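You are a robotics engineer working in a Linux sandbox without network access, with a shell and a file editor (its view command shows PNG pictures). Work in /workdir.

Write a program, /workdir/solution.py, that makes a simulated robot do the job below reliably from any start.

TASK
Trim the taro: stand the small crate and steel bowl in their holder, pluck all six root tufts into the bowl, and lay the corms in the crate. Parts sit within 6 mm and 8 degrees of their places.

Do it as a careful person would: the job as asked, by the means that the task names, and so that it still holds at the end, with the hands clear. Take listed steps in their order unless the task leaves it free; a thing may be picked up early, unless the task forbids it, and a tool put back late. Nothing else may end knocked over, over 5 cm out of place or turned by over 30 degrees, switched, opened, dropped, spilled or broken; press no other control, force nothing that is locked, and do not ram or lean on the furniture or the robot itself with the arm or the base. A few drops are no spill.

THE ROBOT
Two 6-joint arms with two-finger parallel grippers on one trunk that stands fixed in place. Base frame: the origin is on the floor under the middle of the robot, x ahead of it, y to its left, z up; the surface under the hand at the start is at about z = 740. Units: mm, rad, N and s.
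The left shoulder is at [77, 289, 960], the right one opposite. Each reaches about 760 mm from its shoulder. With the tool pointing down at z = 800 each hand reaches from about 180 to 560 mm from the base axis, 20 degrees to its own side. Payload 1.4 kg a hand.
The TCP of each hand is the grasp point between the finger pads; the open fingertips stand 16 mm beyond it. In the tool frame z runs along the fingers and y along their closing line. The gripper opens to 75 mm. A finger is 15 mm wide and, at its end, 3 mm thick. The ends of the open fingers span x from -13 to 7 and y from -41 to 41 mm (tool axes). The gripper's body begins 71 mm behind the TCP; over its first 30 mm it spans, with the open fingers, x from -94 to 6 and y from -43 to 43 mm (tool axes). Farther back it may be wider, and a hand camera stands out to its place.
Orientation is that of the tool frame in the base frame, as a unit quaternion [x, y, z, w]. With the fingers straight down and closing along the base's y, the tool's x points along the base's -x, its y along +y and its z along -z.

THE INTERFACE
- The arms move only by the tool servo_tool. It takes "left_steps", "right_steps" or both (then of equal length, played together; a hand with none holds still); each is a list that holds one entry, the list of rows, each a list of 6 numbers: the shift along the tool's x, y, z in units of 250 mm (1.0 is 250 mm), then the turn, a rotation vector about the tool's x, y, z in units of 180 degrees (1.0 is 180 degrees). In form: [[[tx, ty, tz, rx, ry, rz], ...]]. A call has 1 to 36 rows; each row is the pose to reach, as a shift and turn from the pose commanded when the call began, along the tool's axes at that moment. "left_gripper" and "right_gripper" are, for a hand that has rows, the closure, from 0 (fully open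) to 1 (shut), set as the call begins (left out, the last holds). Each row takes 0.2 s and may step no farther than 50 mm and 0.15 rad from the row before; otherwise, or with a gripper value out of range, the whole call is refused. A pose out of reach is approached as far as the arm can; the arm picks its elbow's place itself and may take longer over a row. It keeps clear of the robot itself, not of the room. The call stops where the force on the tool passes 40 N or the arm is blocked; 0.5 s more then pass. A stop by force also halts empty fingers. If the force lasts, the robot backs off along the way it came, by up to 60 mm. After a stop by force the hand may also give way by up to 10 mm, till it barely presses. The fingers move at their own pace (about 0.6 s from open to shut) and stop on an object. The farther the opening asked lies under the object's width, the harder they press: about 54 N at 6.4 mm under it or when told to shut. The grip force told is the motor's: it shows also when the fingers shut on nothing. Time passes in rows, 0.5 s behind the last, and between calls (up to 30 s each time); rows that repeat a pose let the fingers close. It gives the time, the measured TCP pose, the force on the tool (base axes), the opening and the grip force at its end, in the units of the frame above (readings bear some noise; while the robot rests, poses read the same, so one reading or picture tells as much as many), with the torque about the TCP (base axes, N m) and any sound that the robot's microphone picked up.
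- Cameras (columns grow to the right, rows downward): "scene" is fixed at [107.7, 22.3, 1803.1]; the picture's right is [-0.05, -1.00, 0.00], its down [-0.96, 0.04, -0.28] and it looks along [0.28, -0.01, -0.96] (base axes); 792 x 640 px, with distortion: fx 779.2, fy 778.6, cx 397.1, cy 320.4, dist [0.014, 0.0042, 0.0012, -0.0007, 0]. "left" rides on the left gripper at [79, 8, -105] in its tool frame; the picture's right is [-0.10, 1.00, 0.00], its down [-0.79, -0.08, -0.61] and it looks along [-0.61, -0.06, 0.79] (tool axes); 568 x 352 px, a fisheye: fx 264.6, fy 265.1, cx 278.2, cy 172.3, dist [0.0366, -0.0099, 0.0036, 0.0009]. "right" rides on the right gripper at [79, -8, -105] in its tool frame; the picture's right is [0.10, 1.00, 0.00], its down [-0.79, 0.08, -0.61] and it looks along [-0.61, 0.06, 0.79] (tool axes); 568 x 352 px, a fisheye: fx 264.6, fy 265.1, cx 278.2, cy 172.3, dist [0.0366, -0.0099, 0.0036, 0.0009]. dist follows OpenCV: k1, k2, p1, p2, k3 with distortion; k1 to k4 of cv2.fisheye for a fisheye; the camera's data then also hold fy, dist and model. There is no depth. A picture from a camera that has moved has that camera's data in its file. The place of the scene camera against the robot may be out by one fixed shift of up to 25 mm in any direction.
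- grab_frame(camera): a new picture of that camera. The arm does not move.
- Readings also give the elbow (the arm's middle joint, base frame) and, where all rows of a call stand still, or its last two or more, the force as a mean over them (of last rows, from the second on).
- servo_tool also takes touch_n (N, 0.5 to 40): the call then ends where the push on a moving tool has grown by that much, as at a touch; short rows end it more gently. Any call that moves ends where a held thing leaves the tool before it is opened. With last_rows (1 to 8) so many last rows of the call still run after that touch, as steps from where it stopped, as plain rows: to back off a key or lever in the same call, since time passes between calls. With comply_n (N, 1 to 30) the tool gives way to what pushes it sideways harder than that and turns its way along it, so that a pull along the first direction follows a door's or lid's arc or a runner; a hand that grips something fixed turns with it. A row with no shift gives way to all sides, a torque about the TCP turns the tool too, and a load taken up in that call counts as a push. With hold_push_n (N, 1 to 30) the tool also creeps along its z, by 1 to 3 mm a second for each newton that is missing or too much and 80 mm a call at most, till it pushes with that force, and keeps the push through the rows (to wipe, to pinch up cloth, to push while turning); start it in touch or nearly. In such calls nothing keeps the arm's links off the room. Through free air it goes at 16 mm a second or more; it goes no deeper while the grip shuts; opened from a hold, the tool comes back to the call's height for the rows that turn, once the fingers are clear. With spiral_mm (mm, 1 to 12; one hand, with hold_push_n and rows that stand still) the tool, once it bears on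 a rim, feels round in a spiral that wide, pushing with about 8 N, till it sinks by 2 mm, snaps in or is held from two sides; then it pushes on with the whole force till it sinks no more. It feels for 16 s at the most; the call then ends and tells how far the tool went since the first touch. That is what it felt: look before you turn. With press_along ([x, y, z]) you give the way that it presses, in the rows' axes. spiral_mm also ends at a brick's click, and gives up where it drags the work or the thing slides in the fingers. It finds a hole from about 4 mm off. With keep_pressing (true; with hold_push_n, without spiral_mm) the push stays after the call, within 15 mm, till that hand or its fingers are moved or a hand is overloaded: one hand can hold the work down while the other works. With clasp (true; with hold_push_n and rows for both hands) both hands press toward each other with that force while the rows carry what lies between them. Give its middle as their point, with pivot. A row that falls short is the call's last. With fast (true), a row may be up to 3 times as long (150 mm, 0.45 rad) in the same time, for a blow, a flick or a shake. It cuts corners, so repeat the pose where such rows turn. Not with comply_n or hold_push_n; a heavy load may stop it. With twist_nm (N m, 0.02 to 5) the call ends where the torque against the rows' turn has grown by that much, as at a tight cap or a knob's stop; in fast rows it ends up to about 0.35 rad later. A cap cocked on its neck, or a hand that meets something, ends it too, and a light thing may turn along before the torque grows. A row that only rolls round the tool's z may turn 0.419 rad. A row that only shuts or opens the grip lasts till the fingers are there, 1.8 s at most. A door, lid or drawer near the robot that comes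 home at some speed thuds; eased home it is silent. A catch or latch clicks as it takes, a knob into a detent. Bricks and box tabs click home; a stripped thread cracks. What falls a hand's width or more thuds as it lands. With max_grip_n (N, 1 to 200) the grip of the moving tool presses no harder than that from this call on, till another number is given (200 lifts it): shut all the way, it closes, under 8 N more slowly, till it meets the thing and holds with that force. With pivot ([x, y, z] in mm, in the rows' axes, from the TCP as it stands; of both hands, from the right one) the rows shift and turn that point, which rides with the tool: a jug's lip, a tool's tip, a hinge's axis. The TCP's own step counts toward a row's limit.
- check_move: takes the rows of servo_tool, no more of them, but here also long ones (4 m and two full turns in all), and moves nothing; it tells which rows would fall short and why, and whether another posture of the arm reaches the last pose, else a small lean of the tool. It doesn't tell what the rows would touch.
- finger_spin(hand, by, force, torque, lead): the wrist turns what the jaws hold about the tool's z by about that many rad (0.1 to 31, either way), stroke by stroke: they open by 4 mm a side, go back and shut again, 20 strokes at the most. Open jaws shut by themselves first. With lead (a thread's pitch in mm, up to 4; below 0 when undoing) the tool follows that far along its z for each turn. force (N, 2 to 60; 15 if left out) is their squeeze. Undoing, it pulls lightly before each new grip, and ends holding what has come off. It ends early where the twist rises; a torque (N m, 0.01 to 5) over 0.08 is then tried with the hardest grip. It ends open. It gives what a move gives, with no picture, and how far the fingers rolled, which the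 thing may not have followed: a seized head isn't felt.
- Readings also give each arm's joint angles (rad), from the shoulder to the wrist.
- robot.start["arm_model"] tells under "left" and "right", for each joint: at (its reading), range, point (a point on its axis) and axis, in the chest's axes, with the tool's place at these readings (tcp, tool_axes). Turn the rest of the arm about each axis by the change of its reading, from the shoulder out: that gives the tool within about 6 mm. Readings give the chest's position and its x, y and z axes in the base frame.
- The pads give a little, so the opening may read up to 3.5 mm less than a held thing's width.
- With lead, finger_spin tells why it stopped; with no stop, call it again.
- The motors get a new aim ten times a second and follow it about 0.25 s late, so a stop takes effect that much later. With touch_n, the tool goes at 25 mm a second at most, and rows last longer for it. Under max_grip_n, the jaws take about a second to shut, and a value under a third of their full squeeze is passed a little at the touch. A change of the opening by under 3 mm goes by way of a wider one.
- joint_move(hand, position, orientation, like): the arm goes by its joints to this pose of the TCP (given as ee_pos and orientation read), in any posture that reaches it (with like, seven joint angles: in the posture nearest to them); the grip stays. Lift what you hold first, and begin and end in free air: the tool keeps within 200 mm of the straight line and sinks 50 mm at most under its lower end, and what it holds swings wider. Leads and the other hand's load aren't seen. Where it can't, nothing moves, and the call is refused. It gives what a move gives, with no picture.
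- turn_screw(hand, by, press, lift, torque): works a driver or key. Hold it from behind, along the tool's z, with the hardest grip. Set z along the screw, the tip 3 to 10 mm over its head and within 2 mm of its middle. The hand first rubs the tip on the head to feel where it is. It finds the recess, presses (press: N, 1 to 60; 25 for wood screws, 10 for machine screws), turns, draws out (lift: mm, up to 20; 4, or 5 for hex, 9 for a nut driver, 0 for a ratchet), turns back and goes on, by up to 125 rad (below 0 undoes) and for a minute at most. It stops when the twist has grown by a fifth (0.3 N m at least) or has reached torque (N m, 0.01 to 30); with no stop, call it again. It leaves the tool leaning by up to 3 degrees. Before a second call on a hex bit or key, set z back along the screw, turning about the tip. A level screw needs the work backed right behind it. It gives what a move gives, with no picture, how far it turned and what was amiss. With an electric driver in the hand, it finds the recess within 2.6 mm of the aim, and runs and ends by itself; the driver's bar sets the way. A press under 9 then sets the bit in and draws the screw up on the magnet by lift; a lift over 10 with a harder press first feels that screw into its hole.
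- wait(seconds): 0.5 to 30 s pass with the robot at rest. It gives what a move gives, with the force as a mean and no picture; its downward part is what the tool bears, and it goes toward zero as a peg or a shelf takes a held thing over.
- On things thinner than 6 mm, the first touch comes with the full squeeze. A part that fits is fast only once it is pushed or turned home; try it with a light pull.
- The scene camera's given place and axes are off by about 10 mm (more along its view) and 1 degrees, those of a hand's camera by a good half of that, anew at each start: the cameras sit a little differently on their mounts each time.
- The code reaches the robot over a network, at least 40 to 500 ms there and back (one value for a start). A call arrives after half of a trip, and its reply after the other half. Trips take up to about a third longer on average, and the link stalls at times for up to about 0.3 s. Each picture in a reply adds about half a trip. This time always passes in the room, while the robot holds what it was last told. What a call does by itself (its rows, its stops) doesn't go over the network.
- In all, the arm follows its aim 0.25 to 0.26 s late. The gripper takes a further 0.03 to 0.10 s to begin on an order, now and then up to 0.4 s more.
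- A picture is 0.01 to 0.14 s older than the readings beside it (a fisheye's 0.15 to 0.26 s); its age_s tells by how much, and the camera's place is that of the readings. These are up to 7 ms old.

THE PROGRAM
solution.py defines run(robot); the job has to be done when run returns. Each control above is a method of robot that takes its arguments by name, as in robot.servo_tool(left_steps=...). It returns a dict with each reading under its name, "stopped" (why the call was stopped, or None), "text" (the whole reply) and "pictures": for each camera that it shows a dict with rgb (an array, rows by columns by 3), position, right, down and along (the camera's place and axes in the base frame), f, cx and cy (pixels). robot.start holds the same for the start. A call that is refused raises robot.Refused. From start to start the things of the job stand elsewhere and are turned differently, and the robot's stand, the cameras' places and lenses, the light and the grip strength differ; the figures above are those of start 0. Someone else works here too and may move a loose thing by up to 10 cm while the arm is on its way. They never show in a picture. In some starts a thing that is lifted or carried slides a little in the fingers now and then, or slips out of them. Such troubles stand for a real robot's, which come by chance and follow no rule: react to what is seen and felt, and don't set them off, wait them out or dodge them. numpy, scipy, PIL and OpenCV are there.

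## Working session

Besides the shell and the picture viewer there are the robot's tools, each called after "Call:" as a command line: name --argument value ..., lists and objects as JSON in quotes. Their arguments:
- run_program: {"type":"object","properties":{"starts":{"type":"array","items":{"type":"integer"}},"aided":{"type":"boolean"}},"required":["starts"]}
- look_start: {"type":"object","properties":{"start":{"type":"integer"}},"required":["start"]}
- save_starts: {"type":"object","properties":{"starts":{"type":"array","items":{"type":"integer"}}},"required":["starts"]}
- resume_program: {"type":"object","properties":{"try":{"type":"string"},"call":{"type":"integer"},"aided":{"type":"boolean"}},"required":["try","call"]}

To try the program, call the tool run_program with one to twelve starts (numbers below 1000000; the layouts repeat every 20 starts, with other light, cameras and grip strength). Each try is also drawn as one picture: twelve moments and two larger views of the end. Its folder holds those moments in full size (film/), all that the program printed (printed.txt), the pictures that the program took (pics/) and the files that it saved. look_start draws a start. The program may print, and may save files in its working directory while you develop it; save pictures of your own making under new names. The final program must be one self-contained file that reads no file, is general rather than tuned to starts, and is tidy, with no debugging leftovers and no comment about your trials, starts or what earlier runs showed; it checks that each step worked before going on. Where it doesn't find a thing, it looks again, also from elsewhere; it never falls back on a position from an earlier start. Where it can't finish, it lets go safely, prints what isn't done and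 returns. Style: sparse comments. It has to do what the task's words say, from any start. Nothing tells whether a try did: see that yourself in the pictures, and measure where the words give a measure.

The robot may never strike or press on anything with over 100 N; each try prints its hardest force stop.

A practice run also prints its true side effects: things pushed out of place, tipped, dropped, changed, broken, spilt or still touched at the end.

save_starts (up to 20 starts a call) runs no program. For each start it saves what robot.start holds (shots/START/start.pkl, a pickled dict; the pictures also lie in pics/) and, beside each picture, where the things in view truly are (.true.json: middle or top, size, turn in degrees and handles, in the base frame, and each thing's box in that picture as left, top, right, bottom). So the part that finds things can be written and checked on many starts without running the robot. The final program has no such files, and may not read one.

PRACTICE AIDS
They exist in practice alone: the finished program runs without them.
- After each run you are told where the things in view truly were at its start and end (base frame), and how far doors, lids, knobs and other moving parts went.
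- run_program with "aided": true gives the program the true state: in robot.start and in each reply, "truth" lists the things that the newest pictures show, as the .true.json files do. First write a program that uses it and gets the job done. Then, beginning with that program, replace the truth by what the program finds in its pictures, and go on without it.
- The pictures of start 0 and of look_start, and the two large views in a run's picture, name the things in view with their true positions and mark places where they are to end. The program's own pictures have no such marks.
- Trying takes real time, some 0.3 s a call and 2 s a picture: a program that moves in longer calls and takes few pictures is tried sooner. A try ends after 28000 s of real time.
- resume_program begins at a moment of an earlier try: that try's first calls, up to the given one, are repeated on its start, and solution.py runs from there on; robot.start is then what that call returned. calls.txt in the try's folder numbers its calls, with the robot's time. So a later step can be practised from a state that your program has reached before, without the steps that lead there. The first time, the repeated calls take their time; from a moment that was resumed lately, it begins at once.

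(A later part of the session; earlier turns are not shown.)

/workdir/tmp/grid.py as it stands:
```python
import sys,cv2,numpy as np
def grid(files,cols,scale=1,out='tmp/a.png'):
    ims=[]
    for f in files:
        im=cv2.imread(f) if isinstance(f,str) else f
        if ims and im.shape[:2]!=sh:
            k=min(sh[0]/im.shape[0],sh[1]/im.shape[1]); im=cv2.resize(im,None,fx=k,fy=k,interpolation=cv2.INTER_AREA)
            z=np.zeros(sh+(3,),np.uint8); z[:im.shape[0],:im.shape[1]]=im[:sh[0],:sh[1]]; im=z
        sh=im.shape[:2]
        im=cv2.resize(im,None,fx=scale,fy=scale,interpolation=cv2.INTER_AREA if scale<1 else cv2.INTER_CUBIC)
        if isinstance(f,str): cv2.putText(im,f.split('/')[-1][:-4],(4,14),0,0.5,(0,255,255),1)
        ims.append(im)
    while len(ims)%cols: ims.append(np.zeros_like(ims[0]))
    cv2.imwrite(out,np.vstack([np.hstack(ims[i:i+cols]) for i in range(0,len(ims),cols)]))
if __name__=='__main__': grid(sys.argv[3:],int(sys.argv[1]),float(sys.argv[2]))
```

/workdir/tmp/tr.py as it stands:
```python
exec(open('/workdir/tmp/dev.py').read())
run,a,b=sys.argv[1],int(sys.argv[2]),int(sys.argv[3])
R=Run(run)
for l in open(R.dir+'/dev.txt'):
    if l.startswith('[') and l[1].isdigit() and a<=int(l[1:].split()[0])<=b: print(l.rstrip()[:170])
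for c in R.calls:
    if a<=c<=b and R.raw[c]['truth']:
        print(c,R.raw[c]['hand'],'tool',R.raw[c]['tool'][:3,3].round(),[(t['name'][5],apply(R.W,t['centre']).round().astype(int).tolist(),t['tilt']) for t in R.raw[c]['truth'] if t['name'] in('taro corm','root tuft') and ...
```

```bash
cd /workdir; awk -F'[][ ]' '$2>=75 && $2<=260' runs/008_start6/dev.txt | cut -c1-200 | head -90
```

```text
[75 183s]   shut right bowl 4.1
[77 189s]     settle 1.6 -> 1.8 in 0
[80 194s]   hover share 0.35 change [-5.47  1.6  -2.12 -0.84  2.11  0.  ] off [-5.73  1.5  -1.1  -0.91  1.79  0.01]
[80 194s]     truth err bowl [ 8.6  6.9 -0.9] yaw 68 tilt 4
[81 196s]     settle 4.8 -> 2.0 in 1
[83 196s]   hover share 0.48 change [-6.9   2.05  1.87 -0.48 -0.94  0.  ] off [-6.24  3.38  0.3  -0.76 -0.7  -0.12]
[83 196s]     truth err bowl [-0.   4.5  0.4] yaw 68 tilt 6
[84 199s]     settle 8.1 -> 2.4 in 1
[86 199s]   hover share 0.67 change [-3.64  0.7   1.09  0.57 -0.67  0.  ] off [-5.09  1.17 -0.25  0.42 -1.36 -0.11]
[86 199s]     truth err bowl [-2.9  3.5  0.9] yaw 68 tilt 6
[87 201s]   way [6.69 1.74 6.  ] [ 4.92  3.19 11.29  1.48 -3.74 -0.09]
[88 203s]   way [-5.89 -1.54  5.  ] [-2.47  1.09  7.38  1.07 -3.63  0.49]
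[89 204s]   way [-3.87 -1.01 -1.  ] [-2.7   2.29  3.68  0.82 -0.82  0.51]
[90 206s]   down [-2.29  2.21  3.51  0.48 -0.47  0.63]
[97 218s]   seated? share 0.54 [-0.43  3.93  0.58] lean 1.0 askew 0.0
[97 218s]     truth err bowl [0.2 4.3 0.1] yaw 67 tilt 0
[97 218s] STEP 0 6 6
[99 225s]   refit corm 1 share 0.80 [ 4.51 -1.15  0.08]
[99 225s]   tuft score 0.58
[99 225s]     truth err corm [ 7.5 -1.4 -1.1] yaw 1 tilt 22 tuft [ 7.6  0.8 -6. ] yaw 1 tilt 22
[101 231s]   refit corm 1 share 0.88 [-10.83   5.93  -0.07]
[101 231s]   refit corm 2 share 0.59 [ 0.5   3.33 -0.03]
[101 231s]   tuft score 0.61
[101 231s]     truth err corm [ 8.   1.9 -1.1] yaw 15 tilt 22 tuft [ 6.4  2.7 -7.5] yaw 15 tilt 22
[104 236s]     settle 1.8 -> 0.5 in 2
[105 237s]   shut right corm 0.0
[106 239s] SETBACK the grip on the corm failed
[125 285s]   vessel crate share 0.65 [ 518.9  -104.18  745.78]
[125 285s]   vessel bowl share 0.67 [ 521.03 -305.72  743.22]
[125 285s] survey [('crate', [521.0, -101.0, 743.0], False, 0), ('bowl', [519.0, -306.0, 743.0], False, 0), ('corm', [423.0, 50.0, 760.0], True, False), ('corm', [331.0, -55.0, 760.0], True, False), (
[125 285s] STEP 0 6 6
[127 293s]   refit corm 1 share 0.95 [ 5.5  -1.    0.06]
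[127 293s]   tuft score 0.53
[127 293s]     truth err corm [ 7.2 -3.5 -0.5] yaw 4 tilt 68 tuft [ 3.3 -3.1 -3. ] yaw 4 tilt 68
[127 293s] SETBACK no free pose to grip the tuft at
[146 339s]   vessel crate share 0.73 [ 517.03 -104.08  746.3 ]
[146 339s]   vessel bowl share 0.68 [ 521.22 -306.13  742.9 ]
[146 339s] survey [('crate', [521.0, -101.0, 743.0], False, 0), ('bowl', [519.0, -306.0, 743.0], False, 0), ('corm', [423.0, 51.0, 761.0], True, False), ('corm', [331.0, -55.0, 760.0], False, False), 
[146 339s] STEP 0 6 6
[148 346s]   refit corm 1 share 0.97 [ 4.4  -3.47  0.04]
[148 346s]   tuft score 0.59
[148 346s]     truth err corm [ 6.1 -4.7 -0.3] yaw 5 tilt 68 tuft [ 2.7 -3.6 -2.8] yaw 5 tilt 68
[150 352s]   refit corm 1 share 0.90 [-8.31  7.68 -0.14]
[150 352s]   refit corm 2 share 0.57 [ 0.03  0.5  -0.02]
[150 352s]   tuft score 0.59
[150 352s]     truth err corm [ 6.2 -4.2 -0.4] yaw 5 tilt 68 tuft [  4.9   1.5 -11.6] yaw 5 tilt 68
[155 360s]     settle 3.5 -> 1.2 in 3
[156 362s]   shut right corm 23.4
[157 364s]   meet cost 3.7 [400.   0. 875.] 0.9 0.7666666666666667 2.0 -0.5 0.0 [ 0.47  0.5   2.59 -1.37  0.96  0.35]
[160 376s]   held share 0.72 [ 8.67  7.3  -0.34 -0.    0.09 -0.1 ]
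[160 376s]     truth err corm [ 4.1 -3.  -0.8] yaw 19 tilt 115 tuft [11.9  6.3  2.9] yaw 19 tilt 115
[161 378s]     settle 1.8 -> 1.8 in 0
[162 380s]   shut left corm 44.0
[163 382s] SOUND heard pop
[163 382s]   parted 47
[168 392s]   tuft dropped 1 cost 1.3
[168 392s]   lay left cost 1.5 [-178.  254.   21.] lean 0
[170 403s]     settle 2.5 -> 2.5 in 0
[174 408s]   refit corm 1 share 0.80 [ 0.97 -4.54 -0.07]
[174 408s]     truth err corm [ 1.3 -0.4 -1.1] yaw 35 tilt 162
[174 408s] STEP 0 5 6
[179 417s]   refit corm 1 share 0.88 [-0.85 -1.71 -0.15]
[179 417s]   refit corm 2 share 0.88 [-0.79 -1.55 -0.37]
[179 417s]   tuft score 0.41
[179 417s]     truth err corm [ 1.8 -0.7 -0.5] yaw 2 tilt 21
[179 417s] STEP 0 4 6
[185 432s]   refit corm 1 share 0.78 [ 4.01 -2.78  0.07]
[185 432s]   refit corm 2 share 0.72 [-0.3   0.09 -0.11]
[185 432s]   tuft score 0.61
[185 432s]     truth err corm [2.9 0.6 1.1] yaw -3 tilt 7 tuft [ 5.3 -0.4 -1.1] yaw -3 tilt 7
[185 432s] STEP 0 4 6
[187 435s]   refit corm 1 share 0.78 [ 2.96 -1.87  0.07]
[187 435s]   tuft score 0.69
[187 435s]     truth err corm [ 5.8 -1.3  1.2] yaw 4 tilt 7 tuft [ 6.6 -0.8  0.1] yaw 4 tilt 7
[189 440s]   refit corm 1 share 0.80 [-1.13  2.16  0.04]
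[189 440s]   refit corm 2 share 0.79 [-0.87  1.3  -0.06]
[189 440s]   tuft score 0.60
[189 440s]     truth err corm [ 5.  -0.   1.1] yaw 3 tilt 7 tuft [ 4.4  0.7 -1. ] yaw 3 tilt 7
[193 447s]     settle 2.3 -> 0.6 in 3
[194 448s]   shut right corm 0.0
[195 450s] SETBACK the grip on the corm failed
[214 495s]   vessel crate share 0.69 [ 519.99 -103.52  742.58]
[214 495s]   vessel bowl share 0.77 [ 518.18 -304.89  743.12]
[214 495s] survey [('crate', [521.0, -101.0, 743.0], False, 0), ('bowl', [519.0, -306.0, 743.0], False, 0), ('corm', [345.0, 70.0, 760.0], False, True), ('corm', [330.0, -54.0, 760.0], False, True), (
[214 495s] STEP 0 4 6
[218 506s]   refit corm 1 share 0.82 [6.79 0.67 0.05]
[218 506s]   refit corm 2 share 0.72 [ 2.14  1.51 -0.25]
[218 506s]   tuft score 0.65
[218 506s]     truth err corm [6.  1.6 0.8] yaw 14 tilt 7 tuft [ 5.7  1.8 -1.5] yaw 14 tilt 7
[218 506s] STEP 0 4 6
```

```bash
cd /workdir; cat src/3_world.py; cat src/4_find.py
```

```text
# ---------------------------------------------------------------- things

def box_distance(P, middle, half):
    d = np.abs(P - middle) - half
    return norm(np.maximum(d, 0)) + np.minimum(d.max(-1), 0)


def balls(points, radius=0.0):
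    points = np.atleast_2d(points)
    return np.c_[points, np.full(len(points), radius)]


def moved(T, spheres):
    return np.c_[apply(T, spheres[:, :3]), spheres[:, 3]]


class Thing:
    """Something with a pose T; `spheres` outline it in its own frame, within `reach` of its origin."""
    spheres, reach, weight = balls(np.zeros(3)), 45.0, 0.0

    def __init__(self, T):
        self.T = T

    @property
    def at(self):
        return self.T[:3, 3]

    def distance(self, P):
        return (cdist(P, self.spheres[:, :3]) - self.spheres[:, 3]).min(1)


class Tuft(Thing):
    name, widths = "tuft", (14, 32)
    spheres = balls(np.zeros(3), TUFT_RADIUS)


class Corm(Thing):
    """Its x axis is its long one; `tuft` is where its tuft sits in its own frame, if one was seen."""
    name, widths, weight = "corm", (30, 62), 0.6

    def __init__(self, T):
        self.T, self.tuft, self.bare = T, None, False

    @property
    def spheres(self):
        body = balls(np.outer([-1, 1], [CORM_LONG - CORM_SHORT + 1, 0, 0]), CORM_SHORT + 1)
        return body if self.tuft is None else np.vstack([body, balls(self.tuft, TUFT_RADIUS + 1)])


class Crate(Thing):
    name, widths, reach, weight, hand, place = "crate", (3, 11), 160.0, 2.2, "left", FRAME_AT
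    spheres = balls(np.vstack([rectangle(CRATE, z=z)[::3] for z in (0, CRATE[2])]
                              + [np.c_[np.column_stack(combos([-50, 0, 50], [-75, -25, 25, 75])), np.zeros(12)]]))
    inside = rectangle(CRATE, -25, CRATE_FLOOR + CORM_SHORT)[::4]

    def holds(self, p):
        return (np.abs(apply(inv(self.T), p)[..., :2]) < CRATE[:2] / 2).all(-1)

    def distance(self, P):
        hollow = box_distance(P, UP * (CRATE_FLOOR + 200), np.r_[CRATE[:2] / 2 - CRATE_WALL, 200])
        return np.maximum(box_distance(P, UP * CRATE[2] / 2, CRATE / 2), -hollow)


class Bowl(Thing):
    name, widths, reach, weight, hand, place = "bowl", (1, 8), 100.0, 1.5, "right", RING_AT
    spheres = balls(np.vstack([circle(BOWL_FOOT, 0, 16), circle(BOWL_FOOT / 2, 0, 6), circle(BOWL_RIM, BOWL_HEIGHT, 20)]))
    inside = circle(BOWL_FOOT, TUFT_RADIUS, 12)

    def holds(self, p):
        return norm(p[..., :2] - self.at[:2]) < BOWL_RIM - 10

    def distance(self, P):
        p, wall = np.c_[norm(P[:, :2]) - BOWL_FOOT, P[:, 2]], np.array([BOWL_RIM - BOWL_FOOT, BOWL_HEIGHT])
        side = norm(p - np.outer(np.clip(p @ wall / (wall @ wall), 0, 1), wall))
        return np.minimum(side, np.hypot(np.maximum(p[:, 0], 0), p[:, 1])) - 2


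class Holder(Thing):
    reach = 240.0

    def distance(self, P):
        frame = np.maximum(box_distance(P, FRAME_AT, np.r_[CRATE[:2] / 2 + 10, RIM_HEIGHT - PLATE[2]]),
                           -box_distance(P, FRAME_AT, np.r_[CRATE[:2] / 2 + 3, 500]))
        ring = box_distance(np.c_[norm(P[:, :2] - RING_AT[:2]), P[:, 2]], [BOWL_FOOT + 7.5, 0], [3.5, RIM_HEIGHT])
        return np.minimum(box_distance(P, 0.0, np.r_[PLATE[:2] / 2, PLATE[2]]), np.minimum(frame, ring))


class Card(Thing):
    """The instruction card, which leans back from its lower edge."""
    reach = 450.0

    def __init__(self, T, width=CARD_WIDTH):
        self.T, self.width = T, width

    def distance(self, P):
        return box_distance(apply(ry(-CARD_LEAN), P), [60, 0, CARD_SLANT / 2], [60, self.width / 2, CARD_SLANT / 2])


class Trunk(Thing):
    reach = 2000.0

    def distance(self, P):
        return box_distance(P, [0, 0, 500], [165, 432, 353])


# ---------------------------------------------------------------- planning

class Planner:
    """Rates poses and finds ways among the things that are known."""

    def __init__(self):
        self.things = [Trunk(np.eye(4))]
        self.floor = TABLE_Z + 110
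        self.random, self.whim = np.random.default_rng(0), 0.0
        self.offset = {hand: np.zeros(6) for hand in SIDE}

    def of_kind(self, kind):
        return [thing for thing in self.things if isinstance(thing, kind)]

    def distance(self, P, skip=()):
        """Distance of points to the nearest thing, as far as it is under 90 mm."""
        flat = P.reshape(-1, 3)
        d = np.full(len(flat), 90.0)
        for thing in self.things:
            near = np.flatnonzero(norm(flat - thing.at) < thing.reach + 90)
            if thing not in skip and len(near):
                d[near] = np.minimum(d[near], thing.distance(apply(inv(thing.T), flat[near])))
        return d.reshape(P.shape[:-1])

    def clearance(self, hand, q, tool, skip=(), other=None):
        """Free space around an arm in postures q; `other` holds the spheres of the other arm."""
        P, r = arm_spheres(hand, q, tool)
        d = np.minimum(self.distance(P, skip), P[..., 2] - self.floor + 6)
        d[:, 0] = 200
        if other is not None:
            d = np.minimum(d, [(cdist(p, other[0]) - other[1]).min(1) for p in P])
        return (d - r).min(1)

    def rate(self, hand, stages, cost=0.0, skip=(), other=None, enough=1):
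        """Costs of candidates that each pass through stages of (poses, tool spheres).

        Infinite for those that won't do, and for some of those beyond the `enough` cheapest.
        """
        cost, postures = cost + self.whim * self.random.random(len(stages[0][0])), []
        for T, _ in stages:
            q, room = ik(hand, T, self.offset[hand])
            cost = np.where(room > 0.02, cost + 4 * np.exp(-np.abs(room) / 0.07) / len(stages), np.inf)
            postures.append(q)
        total, order = np.full(len(cost), np.inf), np.argsort(cost)[:np.isfinite(cost).sum()]
        for first in range(0, len(order), 100):
            part = order[first:first + 100]
            if (total < cost[part[0]] + first / 500).sum() >= enough:
                break
            total[part] = cost[part]
            for q, (_, tool) in zip(postures, stages):
                if len(part):
                    free = self.clearance(hand, q[part], tool, skip, other)
                    total[part] += np.where(free > 0, 8 * np.exp(-np.abs(free) / 5) / np.sqrt(len(stages)), np.inf)
                    part = part[free > 0]
        return total

    def raised(self, hand, q, z, pull):
        T = fk(hand, q)
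        inward = unit((shoulder(hand) - T[:3, 3]) * [1, 1, 0]) * pull
        q = ik(hand, shift(inward + UP * max(z - T[2, 3], 0)) @ T)[0]
        return np.clip(q, Q_LOW - self.offset[hand] + 0.03, Q_HIGH - self.offset[hand] - 0.03)

    def route(self, hand, start, goal, tool, other, margin):
        """Legs in joint space from start to goal, as low as will clear everything."""
        top = max(fk(hand, q)[2, 3] for q in (start, goal))
        ways = [[start, goal]]
        for lift, pull in itertools.product((0, 20, 45, 75, 120, 180), (0, 70)):
            a, b = (self.raised(hand, q, top + lift, pull) for q in (start, goal))
            ways += [[start, a, b, goal], [start, a, goal], [start, b, goal]]
        a, b = (self.raised(hand, q, top + 100, 40) for q in (start, goal))
        for r, z, tilt in itertools.product((230, 320), (900, 980), (0.2, 0.9)):
            via = ik(hand, pointing([shoulder(hand)[0] + r, shoulder(hand)[1], z], 0.0, tilt))[0]
            ways.append([start, a, np.r_[a[0], via[1:]], np.r_[b[0], via[1:]], b, goal])
        best = (-np.inf, None)
        for way in ways:
            legs = [np.linspace(a, b, int(np.abs(b - a).max() / 0.04) + 3)
                    for a, b in zip(way, way[1:]) if np.abs(b - a).max() > 1e-4] or [np.array([start, goal])]
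            path = np.vstack(legs)
            free = self.clearance(hand, path, tool, other=other)
            gone = np.r_[0, np.cumsum(norm(np.diff(fk(hand, path)[:, :3, 3], axis=0)))]
            wanted = np.minimum(margin, np.minimum(free[0] + 0.25 * gone, free[-1] + 0.25 * (gone[-1] - gone)) - 2)
            spare = (free - wanted).min()
            if spare >= 0:
                return legs
            if spare > best[0] and free.min() > min(4, free[0] - 2, free[-1] - 2):
                best = (spare, legs)
        if best[1] is None:
            raise Setback(f"no free way for the {hand} arm")
        return best[1]


def cheapest(cost, what):
    if not np.isfinite(cost).any():
        raise Setback(f"no free pose to {what}")
    return int(np.argmin(cost))


# ---------------------------------------------------------------- finding things

def dark_on_light(view, side):
    inner, outer = np.maximum(side(view.blue, -2), side(view.blue, -4)), np.minimum(side(view.blue, 2), side(view.blue, 4))
    return view.blue, 10, (inner < 75) & (outer - inner > 25) & (side(view.clear, -3) * side(view.clear, 3) > 0.99)


def brown_on_any(view, side):
    inner, outer = side(view.blueness, -3), side(view.blueness, 3)
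    fits = (inner < -0.03) & (outer - inner > 0.08) & (outer > -0.17)
    return view.blueness, 0.04, fits & (side(view.clear, -2) * side(view.clear, 2) > 0.99)


def lip_on_any(view, side):
    """The bowl's rim, which is lighter or greyer than what lies outside it."""
    fits = (np.abs(side(view.blueness, -3)) < 0.15) & (side(view.grey, -2) > 45)
    return view.lip, 8, fits & (side(view.clear, -3) * side(view.clear, 3) > 0.99)


def crate_outline(_, T):
    return box_outline(CRATE, inv(T)[:3, 3])


def bowl_outline(*_):
    outward = circle(1.0, count=90)
    return np.array([circle(BOWL_RIM, BOWL_HEIGHT, 90), np.cross(UP, outward), outward])


def corm_outline(_, T):
    axes = np.array([CORM_LONG, CORM_SHORT, CORM_SHORT])
    eye = inv(T)[:3, 3] / axes
    a = unit(np.cross(eye, [0.3, 0.5, 0.1]))
    ring = circle(np.sqrt(1 - 1 / (eye @ eye)), count=40) @ [a, np.cross(unit(eye), a), np.zeros(3)]
    return np.array([(ring + eye / (eye @ eye)) * axes, unit(np.cross(eye, ring) * axes), unit(ring * axes)])


def fit_pose(views, T, *how):
    x, share, _ = fit_outline(views, lambda v, x: inv(v.T) @ T @ twist(x), *how)
    return T @ twist(x), share


def fit_vessel(views, thing, T, free=False):
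    """Pose of the crate or the bowl near T, on level ground or else free, and the share of its outline found."""
    outline, kind = (crate_outline, dark_on_light) if isinstance(thing, Crate) else (bowl_outline, lip_on_any)
    turn = 0.1 if isinstance(thing, Crate) else 1e-4
    cov = spread([10, 10, 6], [0.06, 0.06, turn], 0.3) if free else spread([15, 15, 1], [0.004, 0.004, turn], 0.3)
    return fit_pose(views, T, outline, kind, cov, (14, 8, 5, 3, 3))


def fit_corm(views, T, held=False):
    """Pose of a corm near T, on level ground or else held, and the share of its outline found."""
    def fit(start, cov):
        return fit_pose(views, start, corm_outline, brown_on_any, cov, (7, 5, 4, 4), lambda view: 2 * view.scale(T[:3, 3]))

    if held:
        aside = 8 * np.array([[0, 0], [1, 0], [-1, 0], [0, 1], [0, -1]]) @ views[0].T[:3, :2].T
        fits = [fit(start, spread(6, [1e-3, 0.3, 0.3], 0.7)) for start in shift(aside) @ T]
    else:
        turns = rz(heading(T) + np.array([0, 1.05, -1.05]))
        fits = [fit(start, spread([15, 15, 1.5], [1e-3, 0.05, 0.7], 0.7)) for start in shift(T[:3, 3]) @ turns]
    return max(fits, key=lambda found: found[1])


def root_score(views, P, corm_at=None):
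    """How much balls at the points P look like a tuft, leaving out views in which the corm hides them."""
    total, weight = 0.0, 0.1
    for view in views:
        scale, uv = view.scale(P.mean(0)), view.project(P)
        rows, columns = np.indices((41, 41)) - 20
        disc = np.clip((TUFT_RADIUS * scale - np.hypot(rows, columns) * 2) / 3 + 0.5, 0, 1).astype(np.float32)
        roots, clear = (cv2.filter2D(cv2.resize(image, None, fx=0.5, fy=0.5, interpolation=cv2.INTER_AREA), -1, disc / disc.sum())
                        for image in (view.roots * view.clear, view.clear))
        w = sample(view.clear, uv) * scale ** 2
        if corm_at is not None:
            w = w * np.clip(2 * (unit(P - corm_at) @ unit(view.eye - corm_at)) + 1.3, 0, 1)
        total, weight = total + w * sample(roots, uv / 2 - 0.25), weight + w * sample(clear, uv / 2 - 0.25)
    return total / weight


def fit_tuft(views, guess, corm_at=None):
    """Place of a tuft near a guess, on a corm or else on level ground, and its score."""
    P = guess + np.column_stack(combos(*[np.arange(-10, 10.1)] * 3))
    off = P[:, 2] - guess[2] if corm_at is None else norm(P - corm_at) - TUFT_OUT
    score = root_score(views, P, corm_at)
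    liked = score - 0.003 * off ** 2
    return np.average(P, 0, np.exp((liked - liked.max()) / 0.01)), score[liked.argmax()]


def find_tuft(views, corm):
    """Sets where the corm's tuft is, or None."""
    around, up = combos(np.arange(0, 2 * np.pi, 0.15), np.arange(-0.35, 1.57, 0.12))
    P = corm.at + TUFT_OUT * np.c_[np.cos(up) * np.cos(around), np.cos(up) * np.sin(around), np.sin(up)]
    at, score = fit_tuft(views, P[np.argmax(root_score(views, P, corm.at) + 0.08 * np.sin(up))], corm.at)
    corm.tuft = apply(inv(corm.T), at) if score > 0.45 else None
    return score


def best_views(views, p, radius, count=4):
    rated = [(view.shows(p, radius) ** 2 * view.scale(p) * unit(view.eye - p)[2], view) for view in views]
    return [view for worth, view in sorted(rated, key=lambda r: -r[0])[:count] if worth > 0.05]


def disc(radius, z=0.0):
    return np.vstack([circle(r, z, int(r) + 4) for r in np.arange(radius, 0, -6.0)])


class Survey(Plan):
    """Finds the things on the table in a set of views."""

    def __init__(self, views, holder):
        super().__init__(views)
        self.holder = holder
        self.cells = np.dstack([self.x, self.y, np.full_like(self.x, TABLE_Z)])
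        self.on_holder = apply(inv(holder), self.cells)
        self.allowed = box_distance(self.on_holder, *TABLE_TOP) < 1

    def card(self):
        terms = []
        for z in (14, 40):
            light = self.layer(TABLE_Z + z, lambda v: 1.0 * (is_steel(v) & (v.grey > 90)) - is_table(v))
            x, half = z * np.tan(CARD_LEAN), CARD_WIDTH / 2
            terms += [(light, np.linspace([x, -half + 8, 0], [x, half - 8, 0], 40)),
                      (-light / 2, np.array([[x, s * (half + d), 0] for s in (-1, 1) for d in (8, 14, 20)]))]
        terms.append((self.layer(TABLE_Z, is_table), np.linspace([-9, -half, 0], [-9, half, 0], 40)))
        behind = (self.on_holder[..., 0] > PLATE[0] / 2 - 10) & self.allowed
        score, T = self.best(terms, heading(self.holder) + np.radians(np.arange(-24, 25, 2)), behind)
        return Card(T @ shift(-5, 0, 0), CARD_WIDTH + 20) if score > 0.45 else Card(self.holder @ shift(100, 0, 0), 600)

    def leave_out(self, card):
        self.allowed &= box_distance(apply(inv(card.T), self.cells), [300, 0, 0], [300, card.width / 2, 9]) > 0

    def crate(self):
        low, high = (self.layer(TABLE_Z + z, lambda v: signed(v.blue < 70)) for z in (0, CRATE[2]))
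        terms = [(high, rectangle(CRATE, -5)), (high, rectangle(CRATE, -25)), (low, rectangle(CRATE, -8)),
                 (-high, rectangle(CRATE, 14)), (-low, rectangle(CRATE, 14))]
        return self.best(terms, np.radians(np.arange(0, 180, 5)), self.allowed)

    def bowl(self):
        z = TABLE_Z + BOWL_HEIGHT
        inside = self.layer(z, lambda v: signed((v.blueness < 0.13) & (v.grey > 25)))
        edge = self.layer(z, lambda v: np.clip((cv2.dilate(v.lip, np.ones((5, 5))) - cv2.erode(v.lip, np.ones((5, 5)))) / 40, 0, 1))
        terms = [(inside, disc(BOWL_RIM - 6)), (-inside / 2, circle(BOWL_RIM + 12)), (2 * edge, circle(BOWL_RIM)),
                 (-edge, circle(BOWL_RIM + 16)), (-edge, circle(BOWL_RIM - 14))]
        return self.best(terms, [0.0], self.allowed)

    def vessel(self, kind, last):
        """The crate or the bowl, where it was seen last or else anywhere; None if it isn't in sight."""
        def near(T, least):
            views = best_views(self.views, T[:3, 3] + 60 * UP, 90)
            T, share = fit_vessel(views, kind(T), T, free=self.ground(T[:3, 3]) > TABLE_Z) if views else (T, 0)
            note('  vessel',kind.name,'share %.2f'%share,T[:3,3]) #dev
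            return kind(T) if share > least else None

        found = last and near(shift(*last.at[:2], self.ground(last.at)) @ rz(heading(last.T)), 0.45)
        if not found:
            score, T = self.crate() if kind is Crate else self.bowl()
            found = near(T, 0.3) if score > 0.3 else None
        return found

    def ground(self, p):
        return TABLE_Z + PLATE[2] * (box_distance(apply(inv(self.holder), p) * [1, 1, 0], 0.0, PLATE / 2) < 0)

    def produce(self, crate, bowl):
        """The corms, and the tufts that lie loose outside the bowl."""
        known, found = {view: view.clear.copy() for view in self.views}, []

        def explain(p, radius):
            for view in self.views:
                u, v = view.project(p)
                cv2.circle(known[view], (int(u), int(v)), int(1.1 * radius * view.scale(p)), 0, -1)

        def peaks(z, feature, radius, least):
            allowed = self.allowed & (norm(self.cells[..., :2] - bowl.at[:2]) > BOWL_RIM)
            for _ in range(12):
                score, T = self.best([(self.layer(TABLE_Z + z, feature, known.get), disc(radius))], [0.0], allowed)
                if score < least:
                    return
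                allowed &= norm(self.cells - T[:3, 3]) > radius + 8
                yield np.r_[T[:2, 3], self.ground(T[:3, 3]) + z + CRATE_FLOOR * crate.holds(T[:3, 3])]

        explain(bowl.at + 30 * UP, 45)
        for p in peaks(CORM_SHORT - 2, lambda v: v.brown, 18, 0.55):
            views = best_views(self.views, p, 35, 3)
            T, share = fit_corm(views, shift(p)) if views else (None, 0)
            if share > 0.3 and all(norm(T[:3, 3] - other.at) > 32 for other in found):
                found.append(Corm(T))
                find_tuft(views, found[-1])
                for *centre, radius in moved(T, found[-1].spheres):
                    explain(centre, radius + 3)
        for p in peaks(TUFT_RADIUS, lambda v: v.roots, 8, 0.4):
            views = best_views(self.views, p, 15, 3)
            at, score = fit_tuft(views, p) if views else (None, 0)
            if score > 0.45:
                found.append(Tuft(shift(at)))
                explain(at, TUFT_RADIUS + 6)
        return found
```

```bash
cd /workdir; cat tmp/dev.py; python tmp/tr.py 008_start6 185 200 | tail -8 | cut -c1-400; ls runs/008_start6/pics | sed -n 1,100p | tr '\n' ' '
```

```text
import pickle,sys,json,glob,time,os
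for f in sorted(glob.glob('/workdir/src/[1-8]_*.py')): exec(compile(open(f).read(),f,'exec'))
sys.path.insert(0,'/workdir/tmp')
from grid import grid
np.set_printoptions(precision=2,suppress=True,linewidth=200)
class Run:
    def __init__(s,run):
        s.dir=run=run if '/' in run else '/workdir/runs/'+run; s.D=D=pickle.load(open(run+'/log.pkl','rb')); s.log=D['log']
        s.cal=Calibration(); vars(s.cal).update(D['cal'])
        files=sorted(f for f in glob.glob(run+'/pics/*.png') if 'scene' not in f and '/000_' not in f)
        s.raw={d['call']:dict(d,file=f) for d,f in zip(D['views'],files)}; s.calls=list(s.raw)
        t0=D['start'].get('truth')
        if t0:
            c=[t['centre'] for t in t0 if t['name']=='taro corm' and t['size'][0]==65]
            if c: s.W=s.cal.holder()@inv(shift(c[0][0]+170,c[0][1]-42,740))
    def view(s,call,remask=False):
        d=s.raw[call]; rgb=cv2.imread(d['file'])[:,:,::-1]
        v=View(dict(rgb=rgb,f=d['f'][0],fy=d['f'][1],cx=d['c'][0],cy=d['c'][1],dist=d['k']),d['hand'],d['posture'],d['gap'],s.cal.gain[d['hand']])
        for k in('T','beside','call','truth','tool'): setattr(v,k,d[k])
        v.clear=np.unpackbits(d['clear'])[:v.grey.size].reshape(v.grey.shape).astype(np.float32)
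        if remask: v.mask_robot(s.cal.mount[v.hand],*v.beside)
        return v
    def img(s,call,label=True):
        im=cv2.imread(s.raw[call]['file'])
        if label: cv2.putText(im,'%d %s'%(call,s.raw[call]['hand']),(4,16),0,.6,(0,255,255),2)
        return im
    def truth(s,v,name): return [dict(t,p=apply(s.W,t['centre']),a=np.radians(t['yaw'])+heading(s.W)) for t in v.truth if t['name']==name]
def dot(im,uv,c=(0,0,255),r=2):
    for u in np.atleast_2d(uv):
        if np.abs(u).max()<5000: cv2.circle(im,(int(round(u[0]*16)),int(round(u[1]*16))),int(r*16),c,1 if r>2 else -1,cv2.LINE_AA,4)
[189 440s]     truth err corm [ 5.  -0.   1.1] yaw 3 tilt 7 tuft [ 4.4  0.7 -1. ] yaw 3 tilt 7
[193 447s]     settle 2.3 -> 0.6 in 3
[194 448s]   shut right corm 0.0
[195 450s] SETBACK the grip on the corm failed
185 right tool [ 363. -116.  836.] [('c', [343, 70, 761], 162), ('c', [328, -55, 760], 21), ('t', [330, -66, 791], 21), ('c', [351, -138, 759], 7), ('t', [350, -137, 793], 7), ('c', [309, -244, 758], 22), ('t', [295, -250, 786], 22), ('c', [405, -297, 761], 5), ('t', [400, -301, 794], 5), ('c', [332, -387, 759], 28), ('t', [335, -373, 789], 28)]
187 right tool [ 359. -107.  849.] [('c', [343, 70, 761], 162), ('c', [328, -55, 760], 21), ('t', [330, -66, 791], 21), ('c', [351, -138, 759], 7), ('t', [350, -137, 793], 7), ('c', [309, -244, 758], 22), ('t', [295, -250, 786], 22), ('c', [405, -297, 761], 5), ('t', [400, -301, 794], 5), ('c', [332, -387, 759], 28), ('t', [335, -373, 789], 28)]
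189 right tool [ 355. -137.  846.] [('c', [343, 70, 761], 162), ('c', [328, -55, 760], 21), ('t', [330, -66, 791], 21), ('c', [351, -138, 759], 7), ('t', [350, -137, 793], 7), ('c', [309, -244, 758], 22), ('t', [295, -250, 786], 22), ('c', [405, -297, 761], 5), ('t', [400, -301, 794], 5), ('c', [332, -387, 759], 28), ('t', [335, -373, 789], 28)]
199 left tool [196. 132. 987.] [('c', [343, 70, 761], 162), ('c', [328, -55, 760], 21), ('t', [330, -66, 791], 21), ('c', [351, -139, 759], 7), ('t', [350, -138, 793], 7), ('c', [309, -244, 758], 22), ('t', [295, -250, 786], 22), ('c', [405, -297, 761], 5), ('t', [400, -301, 794], 5), ('c', [332, -387, 759], 28), ('t', [335, -373, 789], 28)]
000_left.json 000_left.png 000_right.json 000_right.png 000_scene.json 000_scene.png 005_left.json 005_left.png 008_left.json 008_left.png 010_left.json 010_left.png 013_right.json 013_right.png 015_right.json 015_right.png 018_right.json 018_right.png 021_left.json 021_left.png 023_left.json 023_left.png 026_left.json 026_left.png 029_left.json 029_left.png 031_left.json 031_left.png 034_left.json 034_left.png 038_right.json 038_right.png 040_right.json 040_right.png 043_right.json 043_right.png 045_right.json 045_right.png 048_right.json 048_right.png 050_right.json 050_right.png 055_left.json 055_left.png 057_left.json 057_left.png 067_right.json 067_right.png 068_left.json 068_left.png 077_right.json 077_right.png 080_left.json 080_left.png 085_right.json 085_right.png 088_right.json 088_right.png 1001_left.json 1001_left.png 1003_left.json 1003_left.png 1005_left.json 1005_left.png 1007_right.json 1007_right.png 1009_right.json 1009_right.png 100_left.json 100_left.png 1011_right.json 1011_right.png 1013_left.json 1013_left.png 1016_right.json 1016_right.png 1018_right.json 1018_right.png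 101_right.json 101_right.png 1020_right.json 1020_right.png 1031_left.json 1031_left.png 1033_left.json 1033_left.png 1035_left.json 1035_left.png 1037_right.json 1037_right.png 1039_right.json 1039_right.png 103_left.json 103_left.png 1041_right.json 1041_right.png 1043_left.json 1043_left.png 1047_right.json 1047_right.png 
```

```bash
cd /workdir; cat src/2_view.py
```

```text
# ---------------------------------------------------------------- pictures

def nominal_mount(hand):
    s = SIDE[hand]
    right, along = unit([-0.098 * s, 0.995, 0.0]), unit([-0.608, -0.06 * s, 0.7915])
    down = unit(np.cross(along, right))
    return pose([79, 8 * s, -105], np.column_stack([np.cross(down, along), down, along]))


def hidden(P):
    """Which points, given in a hand camera's frame, lie outside its picture or behind the open fingers."""
    u, v = np.moveaxis(unit(P[..., :2]) * np.arctan2(norm(P[..., :2]), P[..., 2])[..., None], -1, 0)
    return (np.abs(u) > 0.85) | (v < -0.6) | (v > 0.3) | ((v > -0.19) & (np.abs(u) > 0.2))


def sample(image, uv):
    flat = np.asarray(uv, np.float32).reshape(-1, 2)
    padded = np.pad(flat, ((0, -len(flat) % 512 + 512), (0, 0))).reshape(-1, 512, 2)
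    return cv2.remap(image, padded, None, cv2.INTER_LINEAR).ravel()[:len(flat)].reshape(uv.shape[:-1])


def blur(image, sigma):
    return cv2.GaussianBlur(np.asarray(image, np.float32), (0, 0), sigma)


class View:
    """A picture of a hand's fisheye camera; T is the camera's pose."""

    def __init__(self, picture, hand, posture, gap, gain):
        self.hand, self.posture, self.gap = hand, posture, gap
        self.rgb = np.ascontiguousarray(picture["rgb"])
        self.f = np.array([picture["f"], picture.get("fy", picture["f"])], float)
        self.c = np.array([picture["cx"], picture["cy"]], float)
        self.k = np.asarray(picture["dist"], float)
        self.T = np.eye(4)
        self.clear = np.ones(self.rgb.shape[:2], np.float32)
        self.develop(gain)

    def develop(self, gain):
        red, green, blue = cv2.split(blur(self.rgb * gain, 0.7))
        self.blue, self.grey, self.chroma = blue, (red + green + blue) / 3, blue - red
        self.blueness = self.chroma / (blue + red + 20)
        self.lip = self.chroma - self.grey
        self.brown = ((self.blueness < -0.12) & (red > 1.08 * green) & (red < 2.2 * green)).astype(np.float32)

    @cached_property
    def roots(self):
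        """From 0 to 1, how much each pixel looks like a tuft: brownish and full of fine detail."""
        light, disc = np.log(blur(self.rgb[..., :2].mean(-1), 0.5) + 12), cv2.getStructuringElement(cv2.MORPH_ELLIPSE, (5, 5))
        detail = blur(cv2.morphologyEx(light, cv2.MORPH_CLOSE, disc) - cv2.morphologyEx(light, cv2.MORPH_OPEN, disc), 1.0)
        return np.clip((detail - 0.06) / 0.12, 0, 1) * np.clip(3 * blur(self.brown, 2.0), 0, 1)

    def pixels(self, P):
        r = np.hypot(P[..., 0], P[..., 1]) + 1e-9
        t = np.arctan2(r, P[..., 2])
        s, k = np.minimum(t * t, 2.0), self.k
        t = t * (1 + s * (k[0] + s * (k[1] + s * (k[2] + s * k[3]))))
        return P[..., :2] * (t / r)[..., None] * self.f + self.c

    def project(self, P):
        return self.pixels((np.asarray(P, float) - self.eye) @ self.T[:3, :3])

    def rays(self, uv):
        want = (np.asarray(uv, float) - self.c) / self.f
        m = want
        for _ in range(5):
            t = norm(m)[..., None] + 1e-9
            d = np.concatenate([m * np.sin(t) / t, np.cos(t)], -1)
            m = m + want - (self.pixels(d) - self.c) / self.f
        return d @ self.T[:3, :3].T

    def on_plane(self, uv, z):
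        d = self.rays(uv)
        return self.eye + d * ((z - self.eye[2]) / np.minimum(d[..., 2], -1e-3))[..., None]

    @property
    def eye(self):
        return self.T[:3, 3]

    def scale(self, p):
        """Pixels per millimetre at a point."""
        return self.f[0] / norm(np.asarray(p) - self.eye)

    def shows(self, p, radius):
        """Share of a ball that the picture shows."""
        a = np.linspace(0, 2 * np.pi, 12, endpoint=False)
        ring = np.c_[np.cos(a), np.sin(a)] * radius * self.scale(p)
        return sample(self.clear, self.project(p) + np.vstack([ring, ring / 2])).mean()

    def mask_robot(self, mount, centres, radii):
        """Marks the lens's rim, the own gripper and the given spheres as hidden."""
        rows, columns = np.indices(self.grey.shape)
        clear = (np.hypot(columns - self.c[0], rows - self.c[1]) < 1.1 * self.f[0]).astype(np.uint8)
        body = np.column_stack(combos([-94, 8], np.linspace(-45, 45, 7), [-66, -110]))
        slices = [f for z in ((16, 3), (3, -13), (-13, -32), (-32, -45, -58, -68)) for f in finger_points(self.gap, z)]
        for part in slices + [body]:
            uv = self.pixels(apply(inv(mount), part)).round().astype(np.int32)
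            cv2.fillConvexPoly(clear, cv2.convexHull(uv), 0)
        for uv, r, d in zip(self.project(centres), radii + 5, norm(centres - self.eye)):
            if d > r and np.abs(uv).max() < 900:
                cv2.circle(clear, (int(uv[0]), int(uv[1])), int(1.1 * self.f[0] * np.arcsin(r / d)), 0, -1)
        self.clear = cv2.erode(clear, np.ones((5, 5), np.uint8)).astype(np.float32)


def steel_on_table(view, side):
    inner = (side(view.blueness, -2) + side(view.blueness, -3)) / 2
    outer = (side(view.blueness, 2) + side(view.blueness, 3)) / 2
    fits = (np.abs(inner) < 0.16) & (outer - inner > 0.15) & (outer > 0.12) & (side(view.grey, -3) > 70)
    return view.chroma, 8, fits & (side(view.clear, -3) * side(view.clear, 3) > 0.99)


def finger_on_light(view, side):
    inner, outer = side(view.blue, -2), side(view.blue, 3)
    return view.blue, 15, (inner < 115) & (outer > 115) & (outer - inner > 50)


def find_edges(view, uv, normals, reach, kind):
    """Searches along normals for edges of a kind; gives their offsets in pixels and where it found one."""
    steps = np.arange(-reach - 4, reach + 5)
    at = uv[:, None] + steps[None, :, None] * normals[:, None]
    profiles = {}

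    def side(image, offset):
        if id(image) not in profiles:
            profiles[id(image)] = sample(image, at)
        return profiles[id(image)][:, 4 + offset:len(steps) - 4 + offset]

    signal, least, fits = kind(view, side)
    slope = {o: side(signal, o + 1) - side(signal, o - 1) for o in range(-2, 3)}
    peak = fits & (slope[0] >= slope[-1]) & (slope[0] >= slope[1])
    score = np.where(peak, slope[0] * (1 - 0.3 * np.abs(steps[4:-4]) / reach), 0)
    rows, best = np.arange(len(uv)), score.argmax(1)
    weights = np.maximum([slope[o][rows, best] for o in slope], 0) + 1e-6
    return steps[best + 4] + np.arange(-2, 3) @ weights / weights.sum(0), score[rows, best] > least


def match_outline(view, T, outline, reach, kind):
    """Model points (placed by T in the camera's frame) that have an edge near, with those edges."""
    P, along, outward = outline
    uv = view.pixels(apply(T, P))
    normals = unit(view.pixels(apply(T, P + along)) - uv)[:, ::-1] * [-1, 1]
    normals *= np.sign(((view.pixels(apply(T, P + outward)) - uv) * normals).sum(1))[:, None]
    offsets, found = find_edges(view, uv, normals, reach, kind)
    return P[found], (uv + offsets[:, None] * normals)[found], normals[found], (sample(view.clear, uv) > 0.5).sum()


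def fit_outline(views, place, outline, kind, cov, reaches, grain=lambda view: 1.0):
    """Fits x (a small shift and turn, and the edges' bias) to the edges in some views.

    place(view, x) is the model's pose in the camera's frame, outline(view, T) its edge points,
    and grain(view) the pixels in one unit of the reaches and the bias.
    Gives x, the share of the outline that lies on edges, and the weighted equations [J | r].
    """
    x, prior = np.zeros(7), np.linalg.inv(cov)
    nudges = np.diag([0.1, 0.1, 0.1, 1e-3, 1e-3, 1e-3, 0.1])
    for reach in reaches:
        matches = [match_outline(v, place(v, x), outline(v, place(v, x)), int(np.ceil(reach * grain(v))), kind) for v in views]

        def misfit(x):
            return np.concatenate([((v.pixels(apply(place(v, x), P)) - edges) * normals).sum(1) / grain(v) + x[6]
                                   for v, (P, edges, normals, _) in zip(views, matches)])

        for tolerance in np.array([1.0, 0.7, 0.5, 0.5]) * max(reach / 3, 0.8):
            r = misfit(x)
            J = np.column_stack([(misfit(x + d) - r) / d.max() for d in nudges])
            w = 1 / (1 + (r / tolerance) ** 2) / (2.5 * tolerance)
            A = J * w[:, None]
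            x = x - np.linalg.solve(A.T @ A + prior, A.T @ (r * w) + prior @ x)
    r = misfit(x)
    return x, (np.abs(r) < 1.5).sum() / max(sum(m[3] for m in matches), 30), np.c_[A, r * w]


def spread(shift_mm, turn_rad, bias=0.4):
    return np.diag(np.r_[np.broadcast_to(shift_mm, 3), np.broadcast_to(turn_rad, 3), bias] ** 2)


def segment(a, b, outward, spacing=5.0):
    a, b = np.asarray(a, float), np.asarray(b, float)
    P = np.linspace(a, b, int(norm(b - a) / spacing) + 2)[1:-1]
    return np.array([P, np.tile(unit(b - a), (len(P), 1)), np.tile(outward, (len(P), 1))])


def box_outline(size, eye):
    """Silhouette of a box that stands on its origin."""
    middle, parts = UP * size[2] / 2, [np.zeros((3, 0, 3))]
    for i, j, k in ((0, 1, 2), (1, 2, 0), (2, 0, 1)):
        for a, b in itertools.product(np.outer([-1, 1], np.eye(3)[i]), np.outer([-1, 1], np.eye(3)[j])):
            edge, half = middle + (a + b) * size / 2, np.eye(3)[k] * size / 2
            if ((eye - edge) @ a) * ((eye - edge) @ b) < 0:
                parts.append(segment(edge - half, edge + half, unit(a + b)))
    return np.concatenate(parts, 1)


def finger_outline(view, _):
    parts = []
    for s in (-1, 1):
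        z = np.arange(13, -43, -3.0)
        front, back, thick = finger_edges(z)
        draft = np.interp(-z, [-5, 10, 25, 45], [0, 0.7, 1.65, 2.25])
        for P, outward in ((np.c_[front, s * (view.gap / 2 + thick), z], s), (np.c_[back, s * (view.gap / 2 + draft), z], -s)):
            if outward == s or view.gap > 20:
                parts.append([P, unit(np.gradient(P, axis=0)), np.tile([0, outward, 0], (len(P), 1))])
        parts.append(np.tile(np.array([[7.5, s * (view.gap / 2 + 0.8), 16], [0, 1, 0], [1, 0, 0]])[:, None], (1, 3, 1)))
    return np.concatenate(parts, 1)


class Plan:
    """Maps of the table, seen from above and merged over several views."""
    CELL = 5.0

    def __init__(self, views):
        self.views, self.sights = views, {}
        self.x, self.y = np.meshgrid(np.arange(130, 1000, self.CELL), np.arange(-850, 850, self.CELL), indexing="ij")

    def layer(self, z, feature, known=lambda view: view.clear):
        """Mean of a feature on the plane at height z, steep views counting most; zero where none shows it."""
        total, weight = 0.0, 0.02
        for view in self.views:
            if (view, z) not in self.sights:
                P = np.dstack([self.x, self.y, np.full_like(self.x, z)])
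                self.sights[view, z] = view.project(P).astype(np.float32), ((view.eye[2] - z) / norm(P - view.eye)).clip(0, 1) ** 3
            uv, steep = self.sights[view, z]
            w = sample(known(view), uv) * steep
            total, weight = total + w * sample(np.asarray(feature(view), np.float32), uv), weight + w
        return (total / weight).astype(np.float32)

    def score(self, layer, points, yaw):
        """Mean of a layer over a pattern of points, for each place of the pattern."""
        cells = (apply(rz(yaw), points)[:, :2] / self.CELL).round().astype(int)
        r = np.abs(cells).max()
        kernel = np.zeros((2 * r + 1, 2 * r + 1), np.float32)
        np.add.at(kernel, tuple((cells + r).T), 1 / len(cells))
        return cv2.filter2D(layer, -1, kernel, borderType=cv2.BORDER_CONSTANT)

    def best(self, terms, yaws, allowed=True):
        """Pose on the table with the highest mean score over terms of (layer, points)."""
        found = []
        for yaw in yaws:
            score = np.where(allowed, sum(self.score(*term, yaw) for term in terms) / len(terms), -1)
            cell = np.unravel_index(score.argmax(), score.shape)
            found.append((score[cell], shift(self.x[cell], self.y[cell], TABLE_Z) @ rz(yaw)))
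        return max(found, key=lambda f: f[0])


def rectangle(size, grow=0.0, z=0.0):
    a, b = size[0] / 2 + grow, size[1] / 2 + grow
    corners = [[a, b, z], [-a, b, z], [-a, -b, z], [a, -b, z]]
    return np.vstack([np.linspace(p, q, int(norm(np.subtract(q, p)) / 7), endpoint=False)
                      for p, q in zip(corners, corners[1:] + corners[:1])])


def circle(radius, z=0.0, count=48):
    a = np.linspace(0, 2 * np.pi, count, endpoint=False)
    return np.c_[radius * np.cos(a), radius * np.sin(a), np.full(count, z)]


def is_table(view):
    return (view.blueness > 0.13) & (view.blue > 60)


def is_steel(view):
    return (np.abs(view.blueness + 0.02) < 0.14) & (view.grey > 60)


def signed(mask):
    return 2.0 * mask - 1


# ---------------------------------------------------------------- calibration

class Calibration:
    """Learns from views of the holder where it stands and how each arm differs from its readings.

    An arm's terms: its base's pose, joint offsets, camera mount, backlash, sag and edge bias.
    """
    MEAN = np.r_[np.zeros(18), -0.0028, np.full(5, -0.0008), 0, 0.001, 0.001, 0.009, 0.012, 0, 0]
    SIGMA = np.r_[[10] * 3, [0.02] * 3, [0.05] * 6, [2.5] * 3, [0.006] * 3, [0.0007] * 6,
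                  0.001, 0.001, 0.003, 0.005, 0.005, 0.005, 0.4]
    TERMS = {"left": slice(3, 34), "right": slice(34, 65)}
    NOISE = spread(0.7, 0.0018, 0.1)

    def __init__(self):
        self.mean = np.r_[np.zeros(3), self.MEAN, self.MEAN]
        self.sigma = np.r_[30, 30, 0.1, self.SIGMA, self.SIGMA]
        self.x, self.cov = self.mean.copy(), np.diag(self.sigma ** 2)
        self.mount = {hand: nominal_mount(hand) for hand in SIDE}
        self.gain = {hand: np.ones(3) for hand in SIDE}
        self.holder_guess, self.table_edge, self.sightings = None, None, []

    def holder(self, x=None):
        x = self.x if x is None else x
        return self.holder_guess @ shift(x[0], x[1], 0) @ rz(x[2])

    def camera(self, hand, posture, x=None):
        p = (self.x if x is None else x)[self.TERMS[hand]]
        q, push, torque = posture
        base = shift(shoulder(hand)) @ twist(p[:6]) @ shift(-shoulder(hand))
        return base @ fk(hand, q + p[6:12] + p[18:24] * push + p[24:30] * torque) @ self.mount[hand] @ twist(p[12:18])

    def tool(self, hand, posture):
        return self.camera(hand, posture) @ inv(self.mount[hand])

    def offset(self, hand, q, push=0.0):
        """What the joints must read beyond q for the tool to truly stand at fk(q)."""
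        offset, torque = np.zeros(6), gravity_torque(hand, q)
        T = goal = fk(hand, q)
        for _ in range(4):
            T = T @ inv(self.tool(hand, (ik(hand, T)[0], push, torque))) @ goal
            offset = ik(hand, T)[0] - q
        return offset

    def fit_fingers(self, hand, views):
        nominal = nominal_mount(hand)
        x, share, _ = fit_outline(views, lambda v, x: inv(nominal @ twist(x)), finger_outline, finger_on_light,
                                  spread([3, 3, 7], 0.009, 0.3), (22, 14, 8, 5, 3, 3))
        self.mount[hand] = nominal @ twist(x)
        return share

    def find_holder(self, views):
        plan = Plan(views)
        steel = plan.layer(TABLE_Z, lambda v: 1.0 * is_steel(v) - is_table(v))
        inside = np.vstack([rectangle(PLATE, -g) for g in (20, 40, 60)])
        score, T = plan.best([(steel, inside), (-steel, rectangle(PLATE, 20))], np.radians(np.arange(-30, 31, 3)))
        if score > 0.4:
            self.holder_guess = T
        return score > 0.4

    def balance(self, hand, views):
        """Sets the camera's colours so that the holder looks grey."""
        colours = []
        for view in views:
            uv = view.project(apply(self.holder(), rectangle(PLATE, -55)))
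            steel = sample(view.clear * is_steel(view), uv) > 0.9
            colours += list(np.column_stack([sample(c, uv) for c in cv2.split(blur(view.rgb, 1))])[steel])
        if len(colours) > 30:
            self.gain[hand] = 1 / np.median(colours / np.mean(colours, 1, keepdims=True), 0)

    def landmarks(self, _, T):
        parts = [box_outline(PLATE, inv(T)[:3, 3])]
        if self.table_edge is not None:
            parts.append(segment(*self.table_edge, [1.0, 0, 0], 12.0))
        return np.concatenate(parts, 1)

    def find_table_edge(self, views):
        """Adds the table's near edge, where its steel trim meets the top, to the landmarks."""
        points = []
        for view in views:
            T = inv(view.T) @ self.holder()
            for x in range(-340, -170, 40):
                edges = match_outline(view, T, segment([x, -500, 0], [x, 500, 0], [1.0, 0, 0], 20), 25, steel_on_table)[1]
                points.append(apply(inv(self.holder()), view.on_plane(edges, TABLE_Z)))
        x, y, _ = np.vstack(points).T
        near = np.abs(x - np.median(x)) < 10
        if near.sum() > 100:
            a, b = least_squares(lambda p: p[0] + p[1] * y[near] - x[near], [np.median(x), 0], loss="cauchy", f_scale=0.5).x
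            self.table_edge = [a - 550 * b, -550, 0], [a + 550 * b, 550, 0]

    def deviation(self, hand, posture, seen, x):
        T = inv(seen) @ inv(self.holder(x)) @ self.camera(hand, posture, x)
        return np.r_[untwist(T), x[self.TERMS[hand]][-1]]

    def linearise(self, hand, posture, seen):
        at, J = self.deviation(hand, posture, seen, self.x), np.zeros((7, len(self.x)))
        for i in [0, 1, 2, *range(len(self.x))[self.TERMS[hand]]]:
            step = np.eye(len(self.x))[i] * 1e-4
            J[:, i] = (self.deviation(hand, posture, seen, self.x + step) - at) / 1e-4
        return J, at - J @ self.x

    def locate(self, view, learn=True):
        """Sets the view's pose from its posture and the landmarks in it."""
        hand = view.hand
        guess = inv(self.holder()) @ self.camera(hand, view.posture)
        J, _ = self.linearise(hand, view.posture, guess)
        cov = J @ self.cov @ J.T + self.NOISE * 2
        blur_px = np.sqrt(np.trace(cov[3:6, 3:6])) * view.f[0] + np.sqrt(np.trace(cov[:3, :3]))
        reaches = [r for r in (36, 24, 14, 8) if r < 2.5 * blur_px] + [5, 3, 3]
        x, share, equations = fit_outline([view], lambda v, x: inv(guess @ twist(x)), self.landmarks,
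                                          steel_on_table, cov, reaches)
        view.T = self.holder() @ guess @ twist(x)
        if learn and len(equations) > 40:
            R = np.linalg.qr(equations, mode="r")[:7]
            A, c = R[:, :7], R[:, 7] - R[:, 6] * x[6]
            white = np.linalg.inv(np.linalg.cholesky(np.eye(7) + A @ self.NOISE @ A.T))
            self.sightings.append({"at": (hand, view.posture, guess @ twist(x)), "A": white @ A, "c": white @ c})
            self.solve()
        return share

    def solve(self):
        for _ in range(3):
            H = np.diag(self.sigma ** -2.0)
            g = H @ self.mean
            for s in self.sightings:
                if "J" not in s or len(self.sightings) <= 16:
                    J, at = self.linearise(*s["at"])
                    s["J"], s["r"] = s["A"] @ J, s["A"] @ at + s["c"]
                misfit = ((s["J"] @ self.x + s["r"]) ** 2).sum()
                w = 1 / (1 + misfit / 40) if s.setdefault("rounds", 0) else 1.0
                s["rounds"] += 1
                H, g = H + w * s["J"].T @ s["J"], g - w * s["J"].T @ s["r"]
            self.cov = np.linalg.inv(H)
            self.x = self.cov @ g

    def pin_holder(self):
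        self.mean[:3], self.sigma[:3] = self.x[:3], [0.01, 0.01, 1e-4]
```

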